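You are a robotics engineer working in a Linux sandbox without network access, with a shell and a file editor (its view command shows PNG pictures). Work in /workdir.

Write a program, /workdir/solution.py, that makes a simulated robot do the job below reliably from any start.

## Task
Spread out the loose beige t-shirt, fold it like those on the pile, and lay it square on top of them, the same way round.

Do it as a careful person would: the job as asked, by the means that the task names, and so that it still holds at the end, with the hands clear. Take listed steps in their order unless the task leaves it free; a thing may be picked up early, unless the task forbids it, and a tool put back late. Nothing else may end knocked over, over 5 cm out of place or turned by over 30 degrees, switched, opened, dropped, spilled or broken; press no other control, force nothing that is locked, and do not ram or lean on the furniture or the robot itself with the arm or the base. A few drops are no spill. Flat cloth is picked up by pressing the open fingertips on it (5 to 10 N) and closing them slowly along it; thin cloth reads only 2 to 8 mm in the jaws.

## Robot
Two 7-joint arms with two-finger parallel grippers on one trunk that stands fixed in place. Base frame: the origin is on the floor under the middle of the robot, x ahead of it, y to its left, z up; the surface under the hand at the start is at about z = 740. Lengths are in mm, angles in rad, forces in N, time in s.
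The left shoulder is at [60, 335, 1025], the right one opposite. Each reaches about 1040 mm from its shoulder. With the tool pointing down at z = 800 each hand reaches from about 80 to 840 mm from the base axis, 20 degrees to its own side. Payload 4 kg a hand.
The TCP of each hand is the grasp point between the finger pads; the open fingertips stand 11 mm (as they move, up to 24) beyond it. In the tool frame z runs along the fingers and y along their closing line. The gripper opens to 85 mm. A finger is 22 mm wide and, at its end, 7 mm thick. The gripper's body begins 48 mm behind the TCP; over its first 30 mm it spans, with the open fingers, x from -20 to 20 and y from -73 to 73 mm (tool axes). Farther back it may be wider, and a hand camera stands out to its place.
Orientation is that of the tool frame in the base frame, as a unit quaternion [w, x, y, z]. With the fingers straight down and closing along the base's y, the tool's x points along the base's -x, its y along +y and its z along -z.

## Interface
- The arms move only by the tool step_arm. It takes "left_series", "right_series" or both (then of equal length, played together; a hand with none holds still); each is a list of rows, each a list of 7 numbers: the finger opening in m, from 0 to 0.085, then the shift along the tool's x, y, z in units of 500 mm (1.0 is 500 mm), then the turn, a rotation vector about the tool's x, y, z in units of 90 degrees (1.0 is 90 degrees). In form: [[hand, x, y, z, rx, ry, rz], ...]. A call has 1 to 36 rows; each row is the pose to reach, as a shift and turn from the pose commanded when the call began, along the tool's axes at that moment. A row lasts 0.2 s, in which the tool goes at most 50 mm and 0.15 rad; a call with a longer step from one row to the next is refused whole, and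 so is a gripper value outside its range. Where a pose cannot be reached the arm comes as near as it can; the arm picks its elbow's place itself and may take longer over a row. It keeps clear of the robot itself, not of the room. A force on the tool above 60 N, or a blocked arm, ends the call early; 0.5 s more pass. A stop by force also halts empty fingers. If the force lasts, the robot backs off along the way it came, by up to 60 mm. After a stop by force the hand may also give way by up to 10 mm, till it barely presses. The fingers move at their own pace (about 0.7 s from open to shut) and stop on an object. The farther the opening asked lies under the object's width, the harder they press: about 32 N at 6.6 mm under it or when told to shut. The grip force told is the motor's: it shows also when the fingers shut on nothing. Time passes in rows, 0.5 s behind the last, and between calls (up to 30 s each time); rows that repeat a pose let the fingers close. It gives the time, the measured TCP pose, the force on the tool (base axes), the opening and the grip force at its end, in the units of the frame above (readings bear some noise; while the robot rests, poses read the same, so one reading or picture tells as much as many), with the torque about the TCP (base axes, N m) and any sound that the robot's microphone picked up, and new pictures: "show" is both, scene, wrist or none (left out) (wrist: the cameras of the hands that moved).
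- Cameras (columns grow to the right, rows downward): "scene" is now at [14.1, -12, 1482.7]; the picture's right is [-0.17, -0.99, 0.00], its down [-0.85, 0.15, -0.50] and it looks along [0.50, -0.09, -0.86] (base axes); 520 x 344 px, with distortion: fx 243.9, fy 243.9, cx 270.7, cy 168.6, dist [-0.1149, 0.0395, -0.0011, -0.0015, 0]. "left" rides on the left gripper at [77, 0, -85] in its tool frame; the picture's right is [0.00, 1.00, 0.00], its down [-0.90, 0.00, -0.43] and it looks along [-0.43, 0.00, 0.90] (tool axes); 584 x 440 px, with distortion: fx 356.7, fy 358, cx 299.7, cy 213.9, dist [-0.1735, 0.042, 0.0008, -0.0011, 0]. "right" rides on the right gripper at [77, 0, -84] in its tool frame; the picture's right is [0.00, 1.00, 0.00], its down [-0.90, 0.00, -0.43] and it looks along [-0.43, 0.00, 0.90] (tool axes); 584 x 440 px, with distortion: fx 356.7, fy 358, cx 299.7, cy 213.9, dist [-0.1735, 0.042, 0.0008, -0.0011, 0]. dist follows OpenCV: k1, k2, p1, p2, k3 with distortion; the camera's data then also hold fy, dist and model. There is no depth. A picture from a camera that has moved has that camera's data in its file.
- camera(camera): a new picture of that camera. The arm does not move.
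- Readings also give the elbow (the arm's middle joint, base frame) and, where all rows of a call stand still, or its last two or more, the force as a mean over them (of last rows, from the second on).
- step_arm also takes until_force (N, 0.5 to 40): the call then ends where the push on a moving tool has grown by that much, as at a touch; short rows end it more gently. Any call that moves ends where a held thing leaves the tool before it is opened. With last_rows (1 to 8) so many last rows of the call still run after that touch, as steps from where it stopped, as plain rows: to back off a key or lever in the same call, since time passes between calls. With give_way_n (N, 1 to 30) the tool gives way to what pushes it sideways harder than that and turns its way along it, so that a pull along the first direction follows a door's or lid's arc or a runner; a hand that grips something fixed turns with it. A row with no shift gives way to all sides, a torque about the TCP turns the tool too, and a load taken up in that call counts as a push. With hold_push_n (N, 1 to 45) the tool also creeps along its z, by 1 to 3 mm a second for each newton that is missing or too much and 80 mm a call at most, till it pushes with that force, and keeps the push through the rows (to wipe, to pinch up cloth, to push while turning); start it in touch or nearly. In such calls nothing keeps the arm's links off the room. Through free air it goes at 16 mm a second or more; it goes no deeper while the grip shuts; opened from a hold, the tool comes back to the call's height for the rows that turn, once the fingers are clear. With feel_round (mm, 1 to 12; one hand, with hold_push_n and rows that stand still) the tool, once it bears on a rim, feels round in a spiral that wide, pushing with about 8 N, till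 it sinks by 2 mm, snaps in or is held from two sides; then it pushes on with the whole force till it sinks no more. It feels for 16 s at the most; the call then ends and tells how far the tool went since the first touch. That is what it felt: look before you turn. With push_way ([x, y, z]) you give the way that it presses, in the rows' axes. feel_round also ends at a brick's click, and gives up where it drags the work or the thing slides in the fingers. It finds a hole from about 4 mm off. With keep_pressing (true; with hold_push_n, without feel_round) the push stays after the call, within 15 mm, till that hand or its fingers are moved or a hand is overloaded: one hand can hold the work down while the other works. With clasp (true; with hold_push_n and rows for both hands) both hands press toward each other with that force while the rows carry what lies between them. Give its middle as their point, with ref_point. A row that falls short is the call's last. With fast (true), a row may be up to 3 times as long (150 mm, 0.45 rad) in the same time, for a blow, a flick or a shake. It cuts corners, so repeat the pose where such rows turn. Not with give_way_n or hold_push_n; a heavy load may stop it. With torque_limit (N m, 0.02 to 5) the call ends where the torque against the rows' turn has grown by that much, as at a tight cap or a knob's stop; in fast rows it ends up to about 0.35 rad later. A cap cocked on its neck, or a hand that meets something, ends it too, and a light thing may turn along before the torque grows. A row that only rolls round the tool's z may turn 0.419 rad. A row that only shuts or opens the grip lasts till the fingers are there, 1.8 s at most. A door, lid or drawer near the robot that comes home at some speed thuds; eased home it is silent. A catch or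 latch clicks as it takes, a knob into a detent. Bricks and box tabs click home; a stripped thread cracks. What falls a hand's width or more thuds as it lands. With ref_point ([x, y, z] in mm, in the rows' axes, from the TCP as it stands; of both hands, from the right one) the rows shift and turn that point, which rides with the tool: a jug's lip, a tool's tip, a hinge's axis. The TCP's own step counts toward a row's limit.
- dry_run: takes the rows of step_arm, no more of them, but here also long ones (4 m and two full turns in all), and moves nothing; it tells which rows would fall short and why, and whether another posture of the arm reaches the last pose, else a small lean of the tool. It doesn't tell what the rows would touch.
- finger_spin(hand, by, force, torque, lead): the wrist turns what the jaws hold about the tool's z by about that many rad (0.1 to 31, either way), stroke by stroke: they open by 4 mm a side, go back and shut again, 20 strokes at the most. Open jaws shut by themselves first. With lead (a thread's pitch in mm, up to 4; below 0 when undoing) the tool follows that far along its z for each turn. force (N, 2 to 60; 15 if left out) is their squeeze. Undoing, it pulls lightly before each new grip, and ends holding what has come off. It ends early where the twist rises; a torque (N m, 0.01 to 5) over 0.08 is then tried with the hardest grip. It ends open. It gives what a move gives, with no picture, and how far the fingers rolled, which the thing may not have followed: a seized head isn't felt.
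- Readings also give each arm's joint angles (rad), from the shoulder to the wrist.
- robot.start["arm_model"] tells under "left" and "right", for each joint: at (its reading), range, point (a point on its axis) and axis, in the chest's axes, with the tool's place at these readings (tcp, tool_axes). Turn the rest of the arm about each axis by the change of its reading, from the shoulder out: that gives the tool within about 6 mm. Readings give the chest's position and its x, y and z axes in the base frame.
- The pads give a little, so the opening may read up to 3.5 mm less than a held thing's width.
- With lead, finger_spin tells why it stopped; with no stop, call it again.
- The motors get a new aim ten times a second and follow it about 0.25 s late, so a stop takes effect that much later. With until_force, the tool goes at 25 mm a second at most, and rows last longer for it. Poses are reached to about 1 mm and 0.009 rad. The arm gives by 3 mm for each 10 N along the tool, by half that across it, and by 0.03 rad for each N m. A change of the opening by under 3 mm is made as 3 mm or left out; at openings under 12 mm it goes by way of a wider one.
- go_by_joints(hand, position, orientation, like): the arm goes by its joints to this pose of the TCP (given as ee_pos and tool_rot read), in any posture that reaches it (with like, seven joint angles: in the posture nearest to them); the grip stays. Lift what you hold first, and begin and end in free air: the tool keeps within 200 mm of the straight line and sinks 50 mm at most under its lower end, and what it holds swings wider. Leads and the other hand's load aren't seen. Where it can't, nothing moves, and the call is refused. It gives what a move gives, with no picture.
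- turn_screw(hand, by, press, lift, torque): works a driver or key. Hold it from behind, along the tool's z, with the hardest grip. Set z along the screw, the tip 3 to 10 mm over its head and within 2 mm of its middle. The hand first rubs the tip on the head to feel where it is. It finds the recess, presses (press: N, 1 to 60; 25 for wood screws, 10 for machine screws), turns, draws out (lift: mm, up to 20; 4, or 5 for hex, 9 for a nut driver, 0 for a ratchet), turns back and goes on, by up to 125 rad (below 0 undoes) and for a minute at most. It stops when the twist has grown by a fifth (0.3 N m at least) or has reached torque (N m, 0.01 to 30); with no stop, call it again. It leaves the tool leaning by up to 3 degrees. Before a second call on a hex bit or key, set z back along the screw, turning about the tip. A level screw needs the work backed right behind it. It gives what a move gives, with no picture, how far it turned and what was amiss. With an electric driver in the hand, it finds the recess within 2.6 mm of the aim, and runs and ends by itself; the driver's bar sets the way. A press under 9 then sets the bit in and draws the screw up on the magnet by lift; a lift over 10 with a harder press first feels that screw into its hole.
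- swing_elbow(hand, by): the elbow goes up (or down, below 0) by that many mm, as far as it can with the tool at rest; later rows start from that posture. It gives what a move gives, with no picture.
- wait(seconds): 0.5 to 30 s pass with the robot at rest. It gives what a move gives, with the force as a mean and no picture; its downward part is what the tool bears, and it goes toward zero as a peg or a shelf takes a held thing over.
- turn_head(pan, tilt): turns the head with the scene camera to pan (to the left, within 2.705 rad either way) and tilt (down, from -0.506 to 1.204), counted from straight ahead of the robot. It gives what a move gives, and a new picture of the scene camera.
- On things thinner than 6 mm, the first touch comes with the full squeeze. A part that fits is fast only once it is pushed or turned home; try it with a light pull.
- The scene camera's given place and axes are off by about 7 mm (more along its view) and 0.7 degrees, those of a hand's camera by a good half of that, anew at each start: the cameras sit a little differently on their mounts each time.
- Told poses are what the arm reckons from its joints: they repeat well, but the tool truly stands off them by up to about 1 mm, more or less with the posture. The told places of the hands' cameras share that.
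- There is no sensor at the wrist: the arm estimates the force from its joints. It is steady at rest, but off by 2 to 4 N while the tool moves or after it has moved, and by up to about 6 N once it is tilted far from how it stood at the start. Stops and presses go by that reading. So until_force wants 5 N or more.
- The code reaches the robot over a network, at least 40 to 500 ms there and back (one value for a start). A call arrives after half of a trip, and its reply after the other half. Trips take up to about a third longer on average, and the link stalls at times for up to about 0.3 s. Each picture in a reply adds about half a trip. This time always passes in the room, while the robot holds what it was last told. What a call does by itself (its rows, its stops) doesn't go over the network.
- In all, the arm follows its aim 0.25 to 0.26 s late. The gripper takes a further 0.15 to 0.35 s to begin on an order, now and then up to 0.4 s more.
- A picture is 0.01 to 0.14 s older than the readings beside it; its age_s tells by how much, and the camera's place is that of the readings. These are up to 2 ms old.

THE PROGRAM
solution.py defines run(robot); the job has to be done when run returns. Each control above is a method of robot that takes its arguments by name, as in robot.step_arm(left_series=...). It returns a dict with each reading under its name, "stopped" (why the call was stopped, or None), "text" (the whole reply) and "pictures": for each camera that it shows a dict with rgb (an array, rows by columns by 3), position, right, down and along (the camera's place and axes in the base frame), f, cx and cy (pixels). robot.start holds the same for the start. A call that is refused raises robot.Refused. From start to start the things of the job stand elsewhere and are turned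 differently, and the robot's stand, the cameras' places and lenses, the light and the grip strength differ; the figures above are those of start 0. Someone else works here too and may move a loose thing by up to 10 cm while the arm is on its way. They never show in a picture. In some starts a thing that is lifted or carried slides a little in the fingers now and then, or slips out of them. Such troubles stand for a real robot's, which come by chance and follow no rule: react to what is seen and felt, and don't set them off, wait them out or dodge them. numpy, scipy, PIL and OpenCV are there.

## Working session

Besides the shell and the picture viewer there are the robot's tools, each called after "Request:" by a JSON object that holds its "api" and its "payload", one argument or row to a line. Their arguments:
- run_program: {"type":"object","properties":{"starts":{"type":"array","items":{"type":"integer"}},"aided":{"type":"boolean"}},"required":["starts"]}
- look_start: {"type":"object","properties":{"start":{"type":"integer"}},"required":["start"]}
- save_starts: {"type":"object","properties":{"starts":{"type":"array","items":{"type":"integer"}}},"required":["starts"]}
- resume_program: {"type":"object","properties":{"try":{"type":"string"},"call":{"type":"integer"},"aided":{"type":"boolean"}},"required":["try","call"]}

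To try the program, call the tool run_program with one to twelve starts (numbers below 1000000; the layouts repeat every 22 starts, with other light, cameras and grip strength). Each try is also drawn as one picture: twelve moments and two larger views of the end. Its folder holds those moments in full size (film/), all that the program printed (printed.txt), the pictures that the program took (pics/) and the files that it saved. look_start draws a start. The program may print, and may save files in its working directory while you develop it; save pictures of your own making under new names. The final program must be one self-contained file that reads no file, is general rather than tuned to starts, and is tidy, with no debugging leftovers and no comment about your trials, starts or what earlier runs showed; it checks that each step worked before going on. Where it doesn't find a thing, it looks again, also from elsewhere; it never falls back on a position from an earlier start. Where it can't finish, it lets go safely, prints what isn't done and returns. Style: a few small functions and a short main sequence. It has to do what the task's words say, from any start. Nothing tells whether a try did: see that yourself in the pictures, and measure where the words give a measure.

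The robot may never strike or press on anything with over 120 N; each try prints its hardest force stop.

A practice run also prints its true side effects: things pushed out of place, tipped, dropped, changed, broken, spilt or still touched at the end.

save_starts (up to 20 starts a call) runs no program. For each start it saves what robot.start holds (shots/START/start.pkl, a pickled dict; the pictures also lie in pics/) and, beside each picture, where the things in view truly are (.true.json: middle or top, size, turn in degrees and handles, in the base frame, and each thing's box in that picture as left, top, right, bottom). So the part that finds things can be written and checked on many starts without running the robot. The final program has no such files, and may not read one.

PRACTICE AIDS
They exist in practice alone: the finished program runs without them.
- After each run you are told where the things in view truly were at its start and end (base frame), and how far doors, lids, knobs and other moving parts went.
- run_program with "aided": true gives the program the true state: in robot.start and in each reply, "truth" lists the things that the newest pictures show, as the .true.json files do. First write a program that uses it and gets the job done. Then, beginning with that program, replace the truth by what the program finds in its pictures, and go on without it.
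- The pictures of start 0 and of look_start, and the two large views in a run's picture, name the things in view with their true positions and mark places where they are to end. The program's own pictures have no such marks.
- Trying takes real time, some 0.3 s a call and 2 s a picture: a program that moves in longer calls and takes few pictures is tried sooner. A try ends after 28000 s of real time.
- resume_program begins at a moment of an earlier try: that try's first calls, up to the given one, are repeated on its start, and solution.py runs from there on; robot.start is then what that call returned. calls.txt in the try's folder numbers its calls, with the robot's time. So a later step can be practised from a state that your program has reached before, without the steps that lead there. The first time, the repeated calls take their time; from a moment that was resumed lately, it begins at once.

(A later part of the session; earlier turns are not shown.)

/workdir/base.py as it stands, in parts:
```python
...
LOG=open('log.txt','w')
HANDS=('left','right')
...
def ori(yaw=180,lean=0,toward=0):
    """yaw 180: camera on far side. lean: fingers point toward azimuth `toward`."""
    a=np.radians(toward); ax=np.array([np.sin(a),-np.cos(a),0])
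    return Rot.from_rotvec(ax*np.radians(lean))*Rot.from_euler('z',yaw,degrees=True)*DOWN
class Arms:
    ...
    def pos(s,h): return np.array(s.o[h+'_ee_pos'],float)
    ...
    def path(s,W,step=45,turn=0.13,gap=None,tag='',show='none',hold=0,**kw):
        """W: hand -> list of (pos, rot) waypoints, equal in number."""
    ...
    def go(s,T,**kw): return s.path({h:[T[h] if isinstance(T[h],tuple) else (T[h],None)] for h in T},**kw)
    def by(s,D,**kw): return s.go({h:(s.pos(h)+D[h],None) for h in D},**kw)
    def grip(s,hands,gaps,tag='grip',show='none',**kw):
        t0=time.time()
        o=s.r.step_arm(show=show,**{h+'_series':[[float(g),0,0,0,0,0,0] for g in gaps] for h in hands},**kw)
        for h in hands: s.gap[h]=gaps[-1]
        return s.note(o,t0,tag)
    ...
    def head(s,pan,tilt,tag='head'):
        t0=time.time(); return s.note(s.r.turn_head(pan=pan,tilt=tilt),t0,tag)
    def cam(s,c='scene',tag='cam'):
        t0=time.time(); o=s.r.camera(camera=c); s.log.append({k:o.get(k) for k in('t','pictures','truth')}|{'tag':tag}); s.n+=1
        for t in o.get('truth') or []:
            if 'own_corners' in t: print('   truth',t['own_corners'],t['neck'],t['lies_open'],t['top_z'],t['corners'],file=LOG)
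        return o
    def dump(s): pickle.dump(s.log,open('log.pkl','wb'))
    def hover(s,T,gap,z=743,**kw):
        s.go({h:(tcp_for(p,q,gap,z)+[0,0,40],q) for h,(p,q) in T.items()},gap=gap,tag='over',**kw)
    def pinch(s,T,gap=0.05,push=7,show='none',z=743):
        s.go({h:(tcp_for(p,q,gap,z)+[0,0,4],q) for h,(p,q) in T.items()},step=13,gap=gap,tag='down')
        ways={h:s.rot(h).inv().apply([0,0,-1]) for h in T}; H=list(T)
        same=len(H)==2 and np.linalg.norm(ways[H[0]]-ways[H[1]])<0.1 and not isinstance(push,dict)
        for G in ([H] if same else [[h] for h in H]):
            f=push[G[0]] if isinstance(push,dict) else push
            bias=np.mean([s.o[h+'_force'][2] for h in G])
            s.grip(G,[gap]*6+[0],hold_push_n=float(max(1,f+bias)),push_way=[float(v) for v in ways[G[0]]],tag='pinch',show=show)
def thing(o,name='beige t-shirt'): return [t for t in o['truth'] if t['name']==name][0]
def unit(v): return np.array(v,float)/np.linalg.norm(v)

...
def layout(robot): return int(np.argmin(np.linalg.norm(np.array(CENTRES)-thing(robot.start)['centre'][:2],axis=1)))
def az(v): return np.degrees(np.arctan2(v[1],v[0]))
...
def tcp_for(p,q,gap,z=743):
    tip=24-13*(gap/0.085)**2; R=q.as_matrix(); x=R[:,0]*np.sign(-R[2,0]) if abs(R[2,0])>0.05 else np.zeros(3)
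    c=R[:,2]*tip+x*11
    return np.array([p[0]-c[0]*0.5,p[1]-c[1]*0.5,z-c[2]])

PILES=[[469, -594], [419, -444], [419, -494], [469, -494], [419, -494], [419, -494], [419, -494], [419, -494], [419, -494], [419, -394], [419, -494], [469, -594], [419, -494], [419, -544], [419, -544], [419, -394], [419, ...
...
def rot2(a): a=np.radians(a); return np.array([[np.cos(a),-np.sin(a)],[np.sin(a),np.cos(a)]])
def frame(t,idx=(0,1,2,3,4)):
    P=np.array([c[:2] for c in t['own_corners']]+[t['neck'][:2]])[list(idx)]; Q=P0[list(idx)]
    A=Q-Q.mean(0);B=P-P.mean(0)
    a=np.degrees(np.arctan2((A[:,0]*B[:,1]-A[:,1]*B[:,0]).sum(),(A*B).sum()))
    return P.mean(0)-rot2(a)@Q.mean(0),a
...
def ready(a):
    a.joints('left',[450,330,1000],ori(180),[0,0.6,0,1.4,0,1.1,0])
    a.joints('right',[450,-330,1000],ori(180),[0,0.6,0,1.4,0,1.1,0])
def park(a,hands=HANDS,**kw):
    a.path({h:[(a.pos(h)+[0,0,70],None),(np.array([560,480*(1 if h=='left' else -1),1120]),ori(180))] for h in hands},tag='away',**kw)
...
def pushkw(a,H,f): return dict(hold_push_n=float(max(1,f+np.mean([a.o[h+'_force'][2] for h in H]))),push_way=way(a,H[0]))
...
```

View /workdir/pics/s.png

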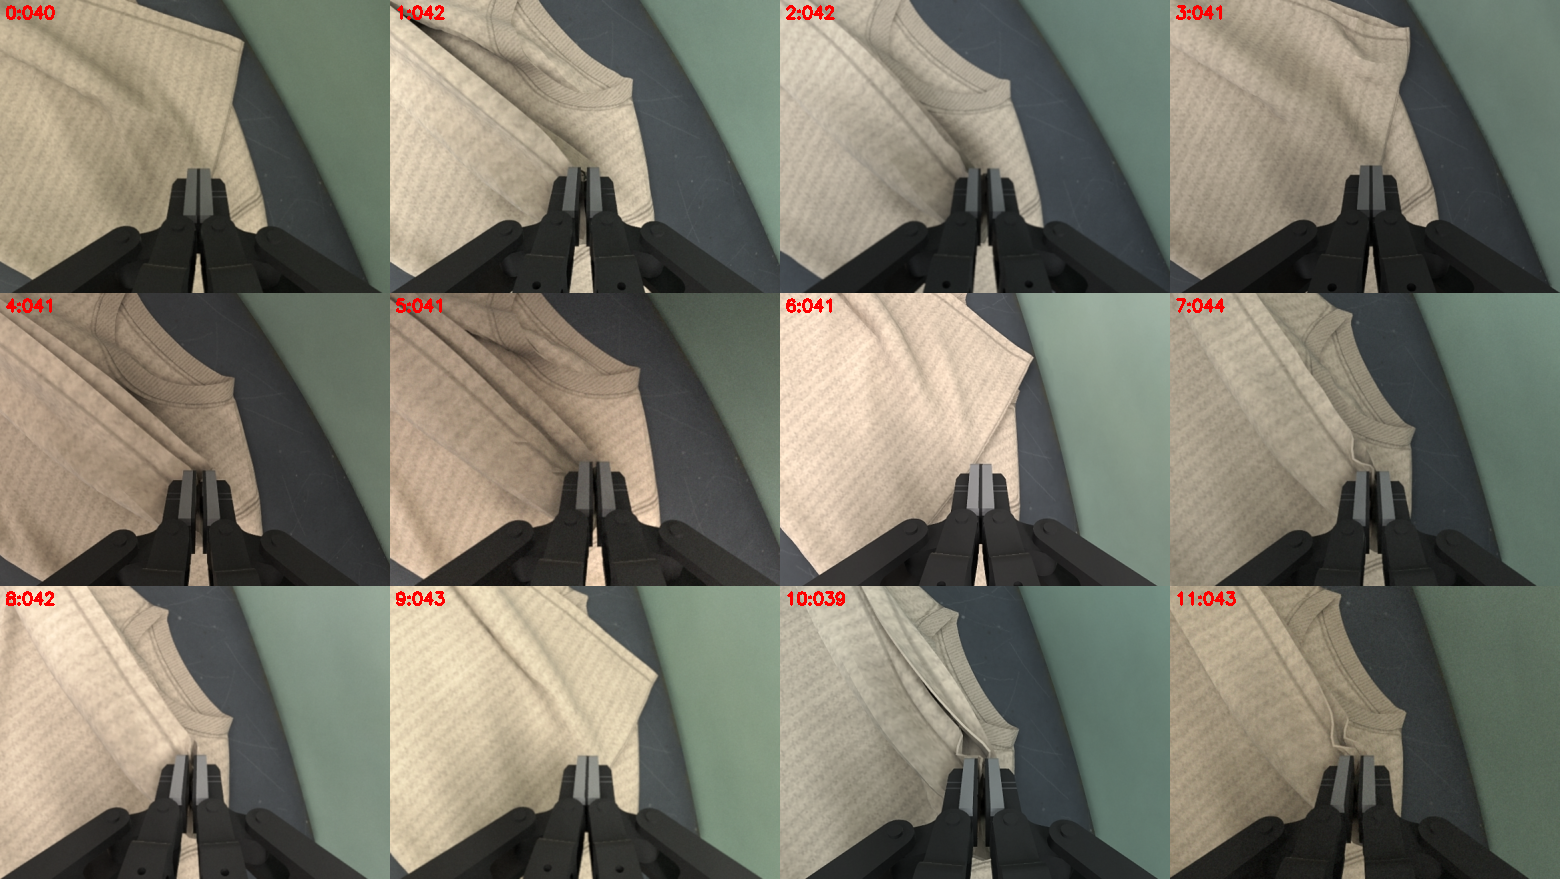

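```bash
cd /workdir && cat >> base.py <<'E'
def at(p,q,gap,z):
    P=tcp_for(p,q,gap); P[2]=z; return P
def press(a,T,gap,f,z=772,rows=7):
    a.go({h:(at(p,q,gap,z),q) for h,(p,q) in T.items()},step=13,gap=gap,tag='down',hold=2); kw=pushkw(a,list(T),f)
    a.grip(list(T),[gap]*rows,tag='press',**kw); return kw
def side_lean(h,y,yaw):
    s=1 if h=='left' else -1
    return ori(yaw,np.degrees(np.arcsin(np.clip((s*y-115)/310,0,.8))),90*s)
E
cat > e8.py <<'E'
def run(robot):
    a=Arms(robot)
    try:
        t=thing(robot.start); k=layout(robot); pile=PILES[k]; xe=pile[0]-229; yc=pile[1]+490
        mode=k//4; force=[3,5.5][k%2]; g=[.032,.040][(k//2)%2]
        print('VARIANT',mode,force,g,file=LOG)
        ready(a); a.head(0,1.0)
        o,th=frame(t); F=lambda p:o+rot2(th)@np.array(p,float); goal=np.array([xe+668,yc])
        L,R=np.array(t['own_corners'])[:2,:2]; e=unit(L-R); n=np.array([e[1],-e[0]]); yaw=az(n)
        TR=(R+e*16-n*12,ori(90+yaw,12,yaw+90)); ql=ori(270+yaw); TL=(L-e*18-n*(g*500+12),ql)
        a.hover({'left':TL,'right':TR},.05); a.pinch({'right':TR})
        S=a.pos('right'); A=np.array([*F((-25,-15)),790])
        a.path({'right':[(S+[0,0,22],None),(A,None),(A-[0,0,17],None)]},step=20,tag='slack',hold=2)
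        a.grip(['right'],[0]*6,keep_pressing=True,tag='anchor',**pushkw(a,['right'],12))
        L1=np.array(thing(a.cam('scene'))['own_corners'][0][:2]); print('moved',L1-L,file=LOG); L=L1; TL=(L-e*18-n*(g*500+12),ql)
        kw=press(a,{'left':TL},g,force)
        if mode<2: a.by({'left':[*(e*45),0]},step=9,tag='slide',hold=1,**kw)
        if mode==0:
            a.by({'left':[0,0,70]},tag='up',gap=.05,show='both')
            L2=np.array(thing(a.o)['own_corners'][0][:2]); print('slid',L2-L,np.array(thing(a.o)['own_corners'][3])-t['own_corners'][3],file=LOG)
            a.pinch({'left':(L2-e*15-n*12,ql)})
        else: a.grip(['left'],[0],tag='light',**kw)
        a.by({'left':[*(-n*50-e*20),60]},tag='lift',show='both'); print('sleeve',np.array(thing(a.o)['own_corners'][3])-t['own_corners'][3],file=LOG)
        pts={'left':(-185,255),'right':(-28,-70)}; Q={'left':ori(270+yaw,35,0),'right':ori(90+yaw,35,0)}
        a.by({'right':[0,0,30]},tag='raise')
        a.go({h:([*F(pts[h]),795],Q[h]) for h in HANDS},tag='to'); a.go({h:([*F(pts[h]),772],Q[h]) for h in HANDS},step=12,hold=2,tag='down')
        for h in HANDS: a.grip([h],[0]*4,tag='press',**pushkw(a,[h],7))
        a.by({h:[*(goal+pts[h]-F(pts[h])),0] for h in HANDS},step=20,tag='push')
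        t=thing(a.cam()); o,th=frame(t,(3,4)); print('frame',o-goal,th,file=LOG)
        S={h:a.pos(h) for h in HANDS}; E={'left':np.array([*F((-660,226)),774]),'right':np.array([*F((-660,-226)),774])}
        M={'left':np.array([*F((-390,255)),975]),'right':np.array([*F((-300,-190)),1085])}
        Y={'left':270,'right':90}
        a.path({h:[(S[h]+[0,0,30],None),(M[h],ori(Y[h]+(yaw+th)/2)),(E[h],side_lean(h,E[h][1],Y[h]+th))] for h in HANDS},step=40,tag='unfold',show='scene')
        a.grip(HANDS,[.05]); a.by({h:[-12,0,60] for h in HANDS},step=25,tag='sweep')
        a.path({h:[(np.array([450,400*(1 if h=='left' else -1),1050]),ori(180))] for h in HANDS},tag='away')
        park(a); t=thing(a.cam()); o,th=frame(t,(3,4)); print('frame',o-goal,th,file=LOG)
        q=ori(165+th); p=F((-226,-156)); gap=.04
        a.hover({'right':(p,q)},gap,z=750); a.grip(['right'],[0],tag='light',**press(a,{'right':(p,q)},gap,4,z=774,rows=3))
        S=a.pos('right'); E=np.array([*F((-148,-352)),770])
        a.path({'right':[((S+E)/2+[0,0,105],ori(th+198,15,30)),(E,ori(th+231,30,30))]},step=30,tag='flip')
        a.grip(['right'],[.04]); a.by({'right':[31,-25,0]},step=15); park(a,['right']); t=thing(a.cam())
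    finally: a.dump()
E
cat base.py e8.py > solution.py
```

```text
(no output)
```

Request:
{"api": "run_program", "payload": {
  "starts": [0,1,2,3,4,5,6,7,8,9,10,11],
  "aided": true
}}

```text
start 0: the program ran to its end; ended at 97 s after 38 calls; force stops 0; side effects: none; picture: runs/012_start0/film.png
truly, at the start (base frame, mm): beige t-shirt middle [467.0, -50.0, 745.0], its own corners (two of the hem, then the upper outer ends) [[486.0, 284.0, 748.0], [712.0, -157.0, 742.0], [431.0, -213.0, 752.0], [531.0, 272.0, 741.0]], the middle of its top edge [656.0, -93.0, 742.0], 54% lying open; folded beige t-shirt middle [469.0, -594.0, 769.0], turned -89.0 degrees; folded beige t-shirt middle [486.0, -589.0, 749.0], turned -91.0 degrees; blue laundry tote middle [745.0, 450.0, 782.0], turned 0.0 degrees
truly, at the end (base frame, mm): beige t-shirt middle [382.0, -44.0, 745.0], its own corners (two of the hem, then the upper outer ends) [[230.0, 248.0, 714.0], [221.0, -212.0, 584.0], [480.0, -284.0, 750.0], [280.0, 212.0, 760.0]], the middle of its top edge [503.0, -72.0, 757.0], 38% lying open; folded beige t-shirt middle [479.0, -641.0, 769.0], turned -99.0 degrees; folded beige t-shirt middle [494.0, -632.0, 749.0], turned -98.0 degrees; blue laundry tote middle [745.0, 450.0, 782.0], turned 0.0 degrees

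start 1: the program ran to its end; ended at 94 s after 38 calls; force stops 0; side effects: none; picture: runs/012_start1/film.png
truly, at the start (base frame, mm): beige t-shirt middle [452.0, 79.0, 745.0], its own corners (two of the hem, then the upper outer ends) [[456.0, 414.0, 748.0], [702.0, -18.0, 742.0], [423.0, -85.0, 752.0], [502.0, 403.0, 741.0]], the middle of its top edge [643.0, 45.0, 742.0], 54% lying open; blue laundry tote middle [695.0, 600.0, 782.0], turned 0.0 degrees; folded beige t-shirt middle [419.0, -444.0, 769.0], turned -89.0 degrees; folded beige t-shirt middle [436.0, -439.0, 749.0], turned -91.0 degrees
truly, at the end (base frame, mm): beige t-shirt middle [446.0, -3.0, 752.0], its own corners (two of the hem, then the upper outer ends) [[234.0, 226.0, 768.0], [226.0, -205.0, 749.0], [522.0, -248.0, 759.0], [304.0, 252.0, 748.0]], the middle of its top edge [618.0, 76.0, 742.0], 51% lying open; folded beige t-shirt middle [419.0, -444.0, 769.0], turned -89.0 degrees; folded beige t-shirt middle [436.0, -439.0, 749.0], turned -91.0 degrees; blue laundry tote middle [695.0, 600.0, 782.0], turned 0.0 degrees

start 2: the program ran to its end; ended at 116 s after 38 calls; force stops 0; side effects: crew tee is still touched; picture: runs/012_start2/film.png
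truly, at the start (base frame, mm): beige t-shirt middle [466.0, 31.0, 745.0], its own corners (two of the hem, then the upper outer ends) [[445.0, 365.0, 748.0], [722.0, -46.0, 742.0], [449.0, -135.0, 752.0], [491.0, 358.0, 741.0]], the middle of its top edge [658.0, 11.0, 742.0], 54% lying open; folded beige t-shirt middle [419.0, -494.0, 769.0], turned -89.0 degrees
truly, at the end (base frame, mm): beige t-shirt middle [385.0, -49.0, 751.0], its own corners (two of the hem, then the upper outer ends) [[160.0, 185.0, 758.0], [175.0, -256.0, 720.0], [482.0, -310.0, 762.0], [232.0, 203.0, 763.0]], the middle of its top edge [534.0, 22.0, 742.0], 49% lying open; folded beige t-shirt middle [419.0, -494.0, 769.0], turned -89.0 degrees; blue laundry tote middle [695.0, 550.0, 782.0], turned 0.0 degrees; folded beige t-shirt middle [436.0, -489.0, 749.0], turned -91.0 degrees

start 3: the program ran to its end; ended at 85 s after 38 calls; force stops 0; side effects: none; picture: runs/012_start3/film.png
truly, at the start (base frame, mm): beige t-shirt middle [502.0, 20.0, 745.0], its own corners (two of the hem, then the upper outer ends) [[522.0, 354.0, 748.0], [747.0, -88.0, 742.0], [465.0, -143.0, 752.0], [567.0, 342.0, 741.0]], the middle of its top edge [691.0, -23.0, 742.0], 54% lying open; folded beige t-shirt middle [469.0, -494.0, 769.0], turned -89.0 degrees; folded beige t-shirt middle [486.0, -489.0, 749.0], turned -91.0 degrees
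truly, at the end (base frame, mm): beige t-shirt middle [362.0, 50.0, 742.0], its own corners (two of the hem, then the upper outer ends) [[221.0, 321.0, 656.0], [208.0, -150.0, 591.0], [459.0, -174.0, 741.0], [231.0, 300.0, 740.0]], the middle of its top edge [488.0, 39.0, 756.0], 34% lying open; folded beige t-shirt middle [472.0, -519.0, 769.0], turned -97.0 degrees; folded beige t-shirt middle [488.0, -518.0, 749.0], turned -98.0 degrees; blue laundry tote middle [745.0, 550.0, 782.0], turned 0.0 degrees

start 4: the program ran to its end; ended at 101 s after 36 calls; force stops 0; side effects: crew tee is still touched; picture: runs/012_start4/film.png
truly, at the start (base frame, mm): beige t-shirt middle [511.0, 1.0, 745.0], its own corners (two of the hem, then the upper outer ends) [[524.0, 335.0, 748.0], [759.0, -102.0, 742.0], [478.0, -163.0, 752.0], [570.0, 324.0, 741.0]], the middle of its top edge [701.0, -38.0, 742.0], 54% lying open; folded beige t-shirt middle [419.0, -494.0, 769.0], turned -89.0 degrees; folded beige t-shirt middle [436.0, -489.0, 749.0], turned -91.0 degrees
truly, at the end (base frame, mm): beige t-shirt middle [509.0, -36.0, 746.0], its own corners (two of the hem, then the upper outer ends) [[550.0, -75.0, 762.0], [106.0, -121.0, 760.0], [530.0, -375.0, 750.0], [749.0, 277.0, 741.0]], the middle of its top edge [751.0, -107.0, 742.0], 71% lying open; folded beige t-shirt middle [417.0, -512.0, 769.0], turned -100.0 degrees; blue laundry tote middle [695.0, 550.0, 782.0], turned 0.0 degrees; folded beige t-shirt middle [437.0, -510.0, 749.0], turned -100.0 degrees

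start 5: the program ran to its end; ended at 86 s after 36 calls; force stops 0; side effects: none; picture: runs/012_start5/film.png
truly, at the start (base frame, mm): beige t-shirt middle [422.0, 51.0, 745.0], its own corners (two of the hem, then the upper outer ends) [[431.0, 385.0, 748.0], [670.0, -50.0, 742.0], [390.0, -114.0, 752.0], [477.0, 374.0, 741.0]], the middle of its top edge [612.0, 13.0, 742.0], 54% lying open
truly, at the end (base frame, mm): beige t-shirt middle [444.0, -158.0, 753.0], its own corners (two of the hem, then the upper outer ends) [[499.0, -138.0, 776.0], [287.0, -353.0, 758.0], [430.0, -277.0, 741.0], [352.0, 192.0, 741.0]], the middle of its top edge [609.0, -15.0, 742.0], 40% lying open; folded beige t-shirt middle [421.0, -519.0, 769.0], turned -98.0 degrees; blue laundry tote middle [695.0, 550.0, 782.0], turned 0.0 degrees; folded beige t-shirt middle [437.0, -515.0, 749.0], turned -97.0 degrees

start 6: the program ran to its end; ended at 91 s after 36 calls; force stops 0; side effects: crew tee is still touched; picture: runs/012_start6/film.png
truly, at the start (base frame, mm): beige t-shirt middle [465.0, 42.0, 745.0], its own corners (two of the hem, then the upper outer ends) [[479.0, 376.0, 748.0], [712.0, -62.0, 742.0], [432.0, -122.0, 752.0], [524.0, 364.0, 741.0]], the middle of its top edge [655.0, 2.0, 742.0], 54% lying open; folded beige t-shirt middle [419.0, -494.0, 769.0], turned -89.0 degrees; folded beige t-shirt middle [436.0, -489.0, 749.0], turned -91.0 degrees
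truly, at the end (base frame, mm): beige t-shirt middle [451.0, -29.0, 749.0], its own corners (two of the hem, then the upper outer ends) [[478.0, 52.0, 749.0], [71.0, -68.0, 751.0], [393.0, -338.0, 761.0], [713.0, 230.0, 742.0]], the middle of its top edge [612.0, -89.0, 748.0], 64% lying open; folded beige t-shirt middle [421.0, -503.0, 769.0], turned -92.0 degrees; blue laundry tote middle [695.0, 550.0, 782.0], turned 0.0 degrees; folded beige t-shirt middle [437.0, -496.0, 749.0], turned -93.0 degrees

start 7: the program ran to its end; ended at 93 s after 36 calls; force stops 0; side effects: crew tee is still touched; picture: runs/012_start7/film.png
truly, at the start (base frame, mm): beige t-shirt middle [485.0, 54.0, 745.0], its own corners (two of the hem, then the upper outer ends) [[532.0, 385.0, 748.0], [721.0, -74.0, 742.0], [436.0, -106.0, 752.0], [576.0, 369.0, 741.0]], the middle of its top edge [670.0, -5.0, 742.0], 54% lying open; folded beige t-shirt middle [419.0, -494.0, 769.0], turned -89.0 degrees; folded beige t-shirt middle [436.0, -489.0, 749.0], turned -91.0 degrees
truly, at the end (base frame, mm): beige t-shirt middle [471.0, 51.0, 748.0], its own corners (two of the hem, then the upper outer ends) [[532.0, 17.0, 749.0], [61.0, 1.0, 749.0], [414.0, -247.0, 758.0], [737.0, 331.0, 741.0]], the middle of its top edge [686.0, -19.0, 742.0], 62% lying open; folded beige t-shirt middle [419.0, -494.0, 769.0], turned -89.0 degrees; blue laundry tote middle [695.0, 550.0, 782.0], turned 0.0 degrees; folded beige t-shirt middle [436.0, -489.0, 749.0], turned -91.0 degrees

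start 8: the program ran to its end; ended at 91 s after 35 calls; force stops 0; side effects: crew tee is still touched; picture: runs/012_start8/film.png
truly, at the start (base frame, mm): beige t-shirt middle [439.0, 9.0, 745.0], its own corners (two of the hem, then the upper outer ends) [[472.0, 342.0, 748.0], [680.0, -109.0, 742.0], [396.0, -152.0, 752.0], [517.0, 327.0, 741.0]], the middle of its top edge [626.0, -42.0, 742.0], 54% lying open; folded beige t-shirt middle [419.0, -494.0, 769.0], turned -89.0 degrees; folded beige t-shirt middle [436.0, -489.0, 749.0], turned -91.0 degrees
truly, at the end (base frame, mm): beige t-shirt middle [347.0, 34.0, 754.0], its own corners (two of the hem, then the upper outer ends) [[194.0, 284.0, 749.0], [165.0, -198.0, 752.0], [402.0, -187.0, 747.0], [240.0, 267.0, 759.0]], the middle of its top edge [504.0, 32.0, 750.0], 46% lying open; folded beige t-shirt middle [422.0, -507.0, 769.0], turned -101.0 degrees; folded beige t-shirt middle [439.0, -495.0, 749.0], turned -94.0 degrees; blue laundry tote middle [695.0, 550.0, 782.0], turned 0.0 degrees

start 9: the program ran to its end; ended at 82 s after 35 calls; force stops 1, the hardest at 60 N; side effects: none; picture: runs/012_start9/film.png
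truly, at the start (base frame, mm): beige t-shirt middle [461.0, 156.0, 745.0], its own corners (two of the hem, then the upper outer ends) [[478.0, 490.0, 748.0], [707.0, 50.0, 742.0], [426.0, -7.0, 752.0], [523.0, 478.0, 741.0]], the middle of its top edge [650.0, 114.0, 742.0], 54% lying open; blue laundry tote middle [695.0, 650.0, 782.0], turned 0.0 degrees; folded beige t-shirt middle [419.0, -394.0, 769.0], turned -89.0 degrees; folded beige t-shirt middle [436.0, -389.0, 749.0], turned -91.0 degrees
truly, at the end (base frame, mm): beige t-shirt middle [442.0, 89.0, 757.0], its own corners (two of the hem, then the upper outer ends) [[203.0, 224.0, 758.0], [565.0, -12.0, 774.0], [547.0, 10.0, 750.0], [223.0, 212.0, 762.0]], the middle of its top edge [537.0, 89.0, 786.0], 30% lying open; folded beige t-shirt middle [418.0, -393.0, 769.0], turned -86.0 degrees; folded beige t-shirt middle [436.0, -389.0, 749.0], turned -91.0 degrees; blue laundry tote middle [695.0, 650.0, 782.0], turned 0.0 degrees

start 10: the program ran to its end; ended at 92 s after 35 calls; force stops 0; side effects: crew tee is still touched; picture: runs/012_start10/film.png
truly, at the start (base frame, mm): beige t-shirt middle [464.0, 48.0, 745.0], its own corners (two of the hem, then the upper outer ends) [[535.0, 375.0, 748.0], [689.0, -97.0, 742.0], [402.0, -107.0, 752.0], [578.0, 355.0, 741.0]], the middle of its top edge [644.0, -24.0, 742.0], 54% lying open; folded beige t-shirt middle [419.0, -494.0, 769.0], turned -89.0 degrees; folded beige t-shirt middle [436.0, -489.0, 749.0], turned -91.0 degrees; blue laundry tote middle [695.0, 550.0, 782.0], turned 0.0 degrees
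truly, at the end (base frame, mm): beige t-shirt middle [426.0, 38.0, 746.0], its own corners (two of the hem, then the upper outer ends) [[298.0, 375.0, 751.0], [67.0, -27.0, 756.0], [446.0, -256.0, 741.0], [710.0, 279.0, 752.0]], the middle of its top edge [670.0, -97.0, 742.0], 83% lying open; folded beige t-shirt middle [419.0, -494.0, 769.0], turned -89.0 degrees; blue laundry tote middle [695.0, 550.0, 782.0], turned 0.0 degrees; folded beige t-shirt middle [436.0, -489.0, 749.0], turned -91.0 degrees

start 11: the program ran to its end; ended at 88 s after 35 calls; force stops 1, the hardest at 65 N; side effects: none; picture: runs/012_start11/film.png
truly, at the start (base frame, mm): beige t-shirt middle [466.0, -101.0, 745.0], its own corners (two of the hem, then the upper outer ends) [[487.0, 233.0, 748.0], [711.0, -210.0, 742.0], [429.0, -264.0, 752.0], [532.0, 220.0, 741.0]], the middle of its top edge [655.0, -145.0, 742.0], 54% lying open; folded beige t-shirt middle [469.0, -594.0, 769.0], turned -89.0 degrees; folded beige t-shirt middle [486.0, -589.0, 749.0], turned -91.0 degrees
truly, at the end (base frame, mm): beige t-shirt middle [409.0, -79.0, 749.0], its own corners (two of the hem, then the upper outer ends) [[223.0, 150.0, 663.0], [229.0, -324.0, 681.0], [472.0, -271.0, 751.0], [298.0, 154.0, 759.0]], the middle of its top edge [551.0, -112.0, 764.0], 44% lying open; folded beige t-shirt middle [473.0, -597.0, 769.0], turned -94.0 degrees; folded beige t-shirt middle [486.0, -589.0, 749.0], turned -92.0 degrees; blue laundry tote middle [745.0, 450.0, 782.0], turned 0.0 degrees
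```

```bash
cd /workdir; for k in 0 1 2 3 4 5 6 7 8 9 10 11; do f=runs/012_start$k/log.txt; echo "== $k $(grep -hE "^(VARIANT|moved|slid|sleeve|frame)" $f | head -5 | tr '\n' ' ' | sed -E 's/([0-9]\.[0-9])[0-9]+/\1/g') | $(grep -hE "\] (slide|light|lift)" $f | head -3 | sed -E 's/.*\] (\w+) .*l:(\[[^]]*\] F\[[^]]*\] g[0-9.]*).*/\1 \2/' | tr '\n' ' ')"; done; python - <<'E'
import glob,cv2,numpy as np
ims=[]
for k in range(12):
    fs=sorted(glob.glob(f'/workdir/runs/012_start{k}/pics/*_left.png'))[1:]
    for f in (fs if k<4 else fs[-1:]):
        im=cv2.resize(cv2.imread(f),(390,294),interpolation=cv2.INTER_AREA); cv2.putText(im,f'{k}:'+f[-12:-9],(5,18),0,.6,(0,0,255),2); ims.append(im)
cv2.imwrite('/workdir/pics/s.png',np.vstack([np.hstack(ims[i:i+4]) for i in range(0,16,4)]))
E
```

```text
== 0 VARIANT 0 3 0.0 moved [1. 0.] slid [1. 2.] [ 0. -1.  1.] sleeve [-67. -53.  40.] frame [-156.6  -83.9] -18.4  | slide [450, 295, 764] F[-0.2, -0.1, -0.4] g32.6 lift [450, 226, 825] F[0.4, 1.5, -0.2] g5.9 light [560, 479, 1120] F[0.2, 2.1, -0.5] g50.0 
== 1 VARIANT 0 5.5 0.0 moved [0. 0.] slid [-1.  3.] [0. 0. 0.] sleeve [-57. -48.  45.] frame [-189.1  -62.9] -24.6  | slide [419, 423, 765] F[2.2, -4.0, 4.4] g32.3 lift [419, 356, 825] F[0.3, 0.8, 0.7] g5.9 light [560, 480, 1120] F[1.3, -0.5, 0.7] g49.9 
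== 2 VARIANT 0 3 0.0 moved [0. 0.] slid [-2.  2.] [0. 0. 0.] sleeve [-52. -51.  49.] frame [-158.2   -69.8] -20.1  | slide [404, 369, 764] F[-0.1, -0.2, 0.2] g40.4 lift [411, 303, 822] F[0.2, -0.1, 1.5] g4.0 light [562, 479, 1120] F[-0.2, -0.3, 0.2] g50.0 
== 3 VARIANT 0 5.5 0.0 moved [0. 0.] slid [1. 4.] [-1.  0.  0.] sleeve [-68. -51.  38.] frame [-137.7   -86.4] -14.8  | slide [482, 362, 764] F[1.4, -4.5, 4.3] g40.5 lift [483, 298, 824] F[1.9, -1.3, -0.3] g6.1 light [560, 480, 1120] F[-0.6, -0.4, 0.0] g50.0 
== 4 VARIANT 1 3 0.0 moved [0. 0.] sleeve [-1.  0.  0.] frame [-82.5  -31.9] -13.1 frame [-80.7  -35.3] -13.0  | slide [487, 346, 765] F[0.5, 0.9, 0.7] g32.3 light [486, 346, 766] F[0.8, 1.1, 0.2] g0.0 lift [452, 304, 824] F[1.1, 0.6, 0.6] g0.0 
== 5 VARIANT 1 5.5 0.0 moved [0. 0.] sleeve [-1.  0.  0.] frame [-245.9   16.9] 1.7 frame [-245.8   16.7] 1.9  | slide [395, 394, 765] F[1.7, -1.9, 3.7] g32.4 light [395, 396, 766] F[1.8, -0.2, 6.9] g0.0 lift [359, 354, 822] F[2.1, 0.8, 0.9] g0.0 
== 6 VARIANT 1 3 0.0 moved [0. 0.] sleeve [0. 0. 0.] frame [-137.3  -32.1] -21.6 frame [-146.5  -34.5] -22.5  | slide [438, 385, 765] F[1.3, -1.7, 0.2] g40.5 light [438, 385, 765] F[1.7, -1.7, 0.2] g0.0 lift [403, 344, 825] F[0.3, -0.3, 0.3] g0.0 
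== 7 VARIANT 1 5.5 0.0 moved [0. 0.] sleeve [-1.  0.  0.] frame [-165.4  -21.1] -25.4 frame [-164.6  -25.0] -25.8  | slide [492, 397, 764] F[0.6, -1.7, 3.0] g40.5 light [495, 399, 765] F[1.4, 0.0, 6.8] g0.0 lift [455, 360, 821] F[-0.3, 0.5, 0.5] g0.0 
== 8 VARIANT 2 3 0.0 moved [0. 0.] sleeve [-50. -38.  37.] frame [-117.9  -68.2] -11.2 frame [-341.9   25.2] 29.4  | light [454, 314, 769] F[-0.5, -2.2, 3.7] g4.9 lift [417, 274, 827] F[-1.5, -1.0, -0.9] g4.3 light [560, 479, 1120] F[-0.8, -1.2, -0.1] g50.0 
== 9 VARIANT 2 5.5 0.0 moved [0. 0.] sleeve [-56. -47.  35.] frame [ -2.5 -29.1] 8.2 frame [-298.3  -15.8 ] 49.7  | light [462, 461, 769] F[-1.1, -1.8, 6.9] g5.9 lift [426, 421, 826] F[0.4, -2.0, -1.1] g5.7 light [559, 479, 1121] F[-0.6, -3.0, 0.4] g50.0 
== 10 VARIANT 2 3 0.0 moved [0. 0.] sleeve [-5. -1.  3.] frame [-155.4  -45.5] -25.7 frame [-157.4  -43.8] -24.8  | light [511, 347, 769] F[-1.3, 0.6, 5.2] g4.1 lift [469, 314, 826] F[-1.2, 2.6, -0.5] g3.6 light [560, 480, 1120] F[-1.6, 1.1, -0.3] g49.6 
== 11 VARIANT 2 5.5 0.0 moved [0. 0.] sleeve [-52. -44.  38.] frame [-127.1  -71.9] -9.7 frame [-350.5  -14.7] 24.6  | light [467, 201, 768] F[0.1, -0.4, 6.1] g3.5 lift [431, 162, 826] F[0.7, 0.6, 1.1] g3.5 light [560, 479, 1120] F[1.0, -0.2, 0.6] g50.0 
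```

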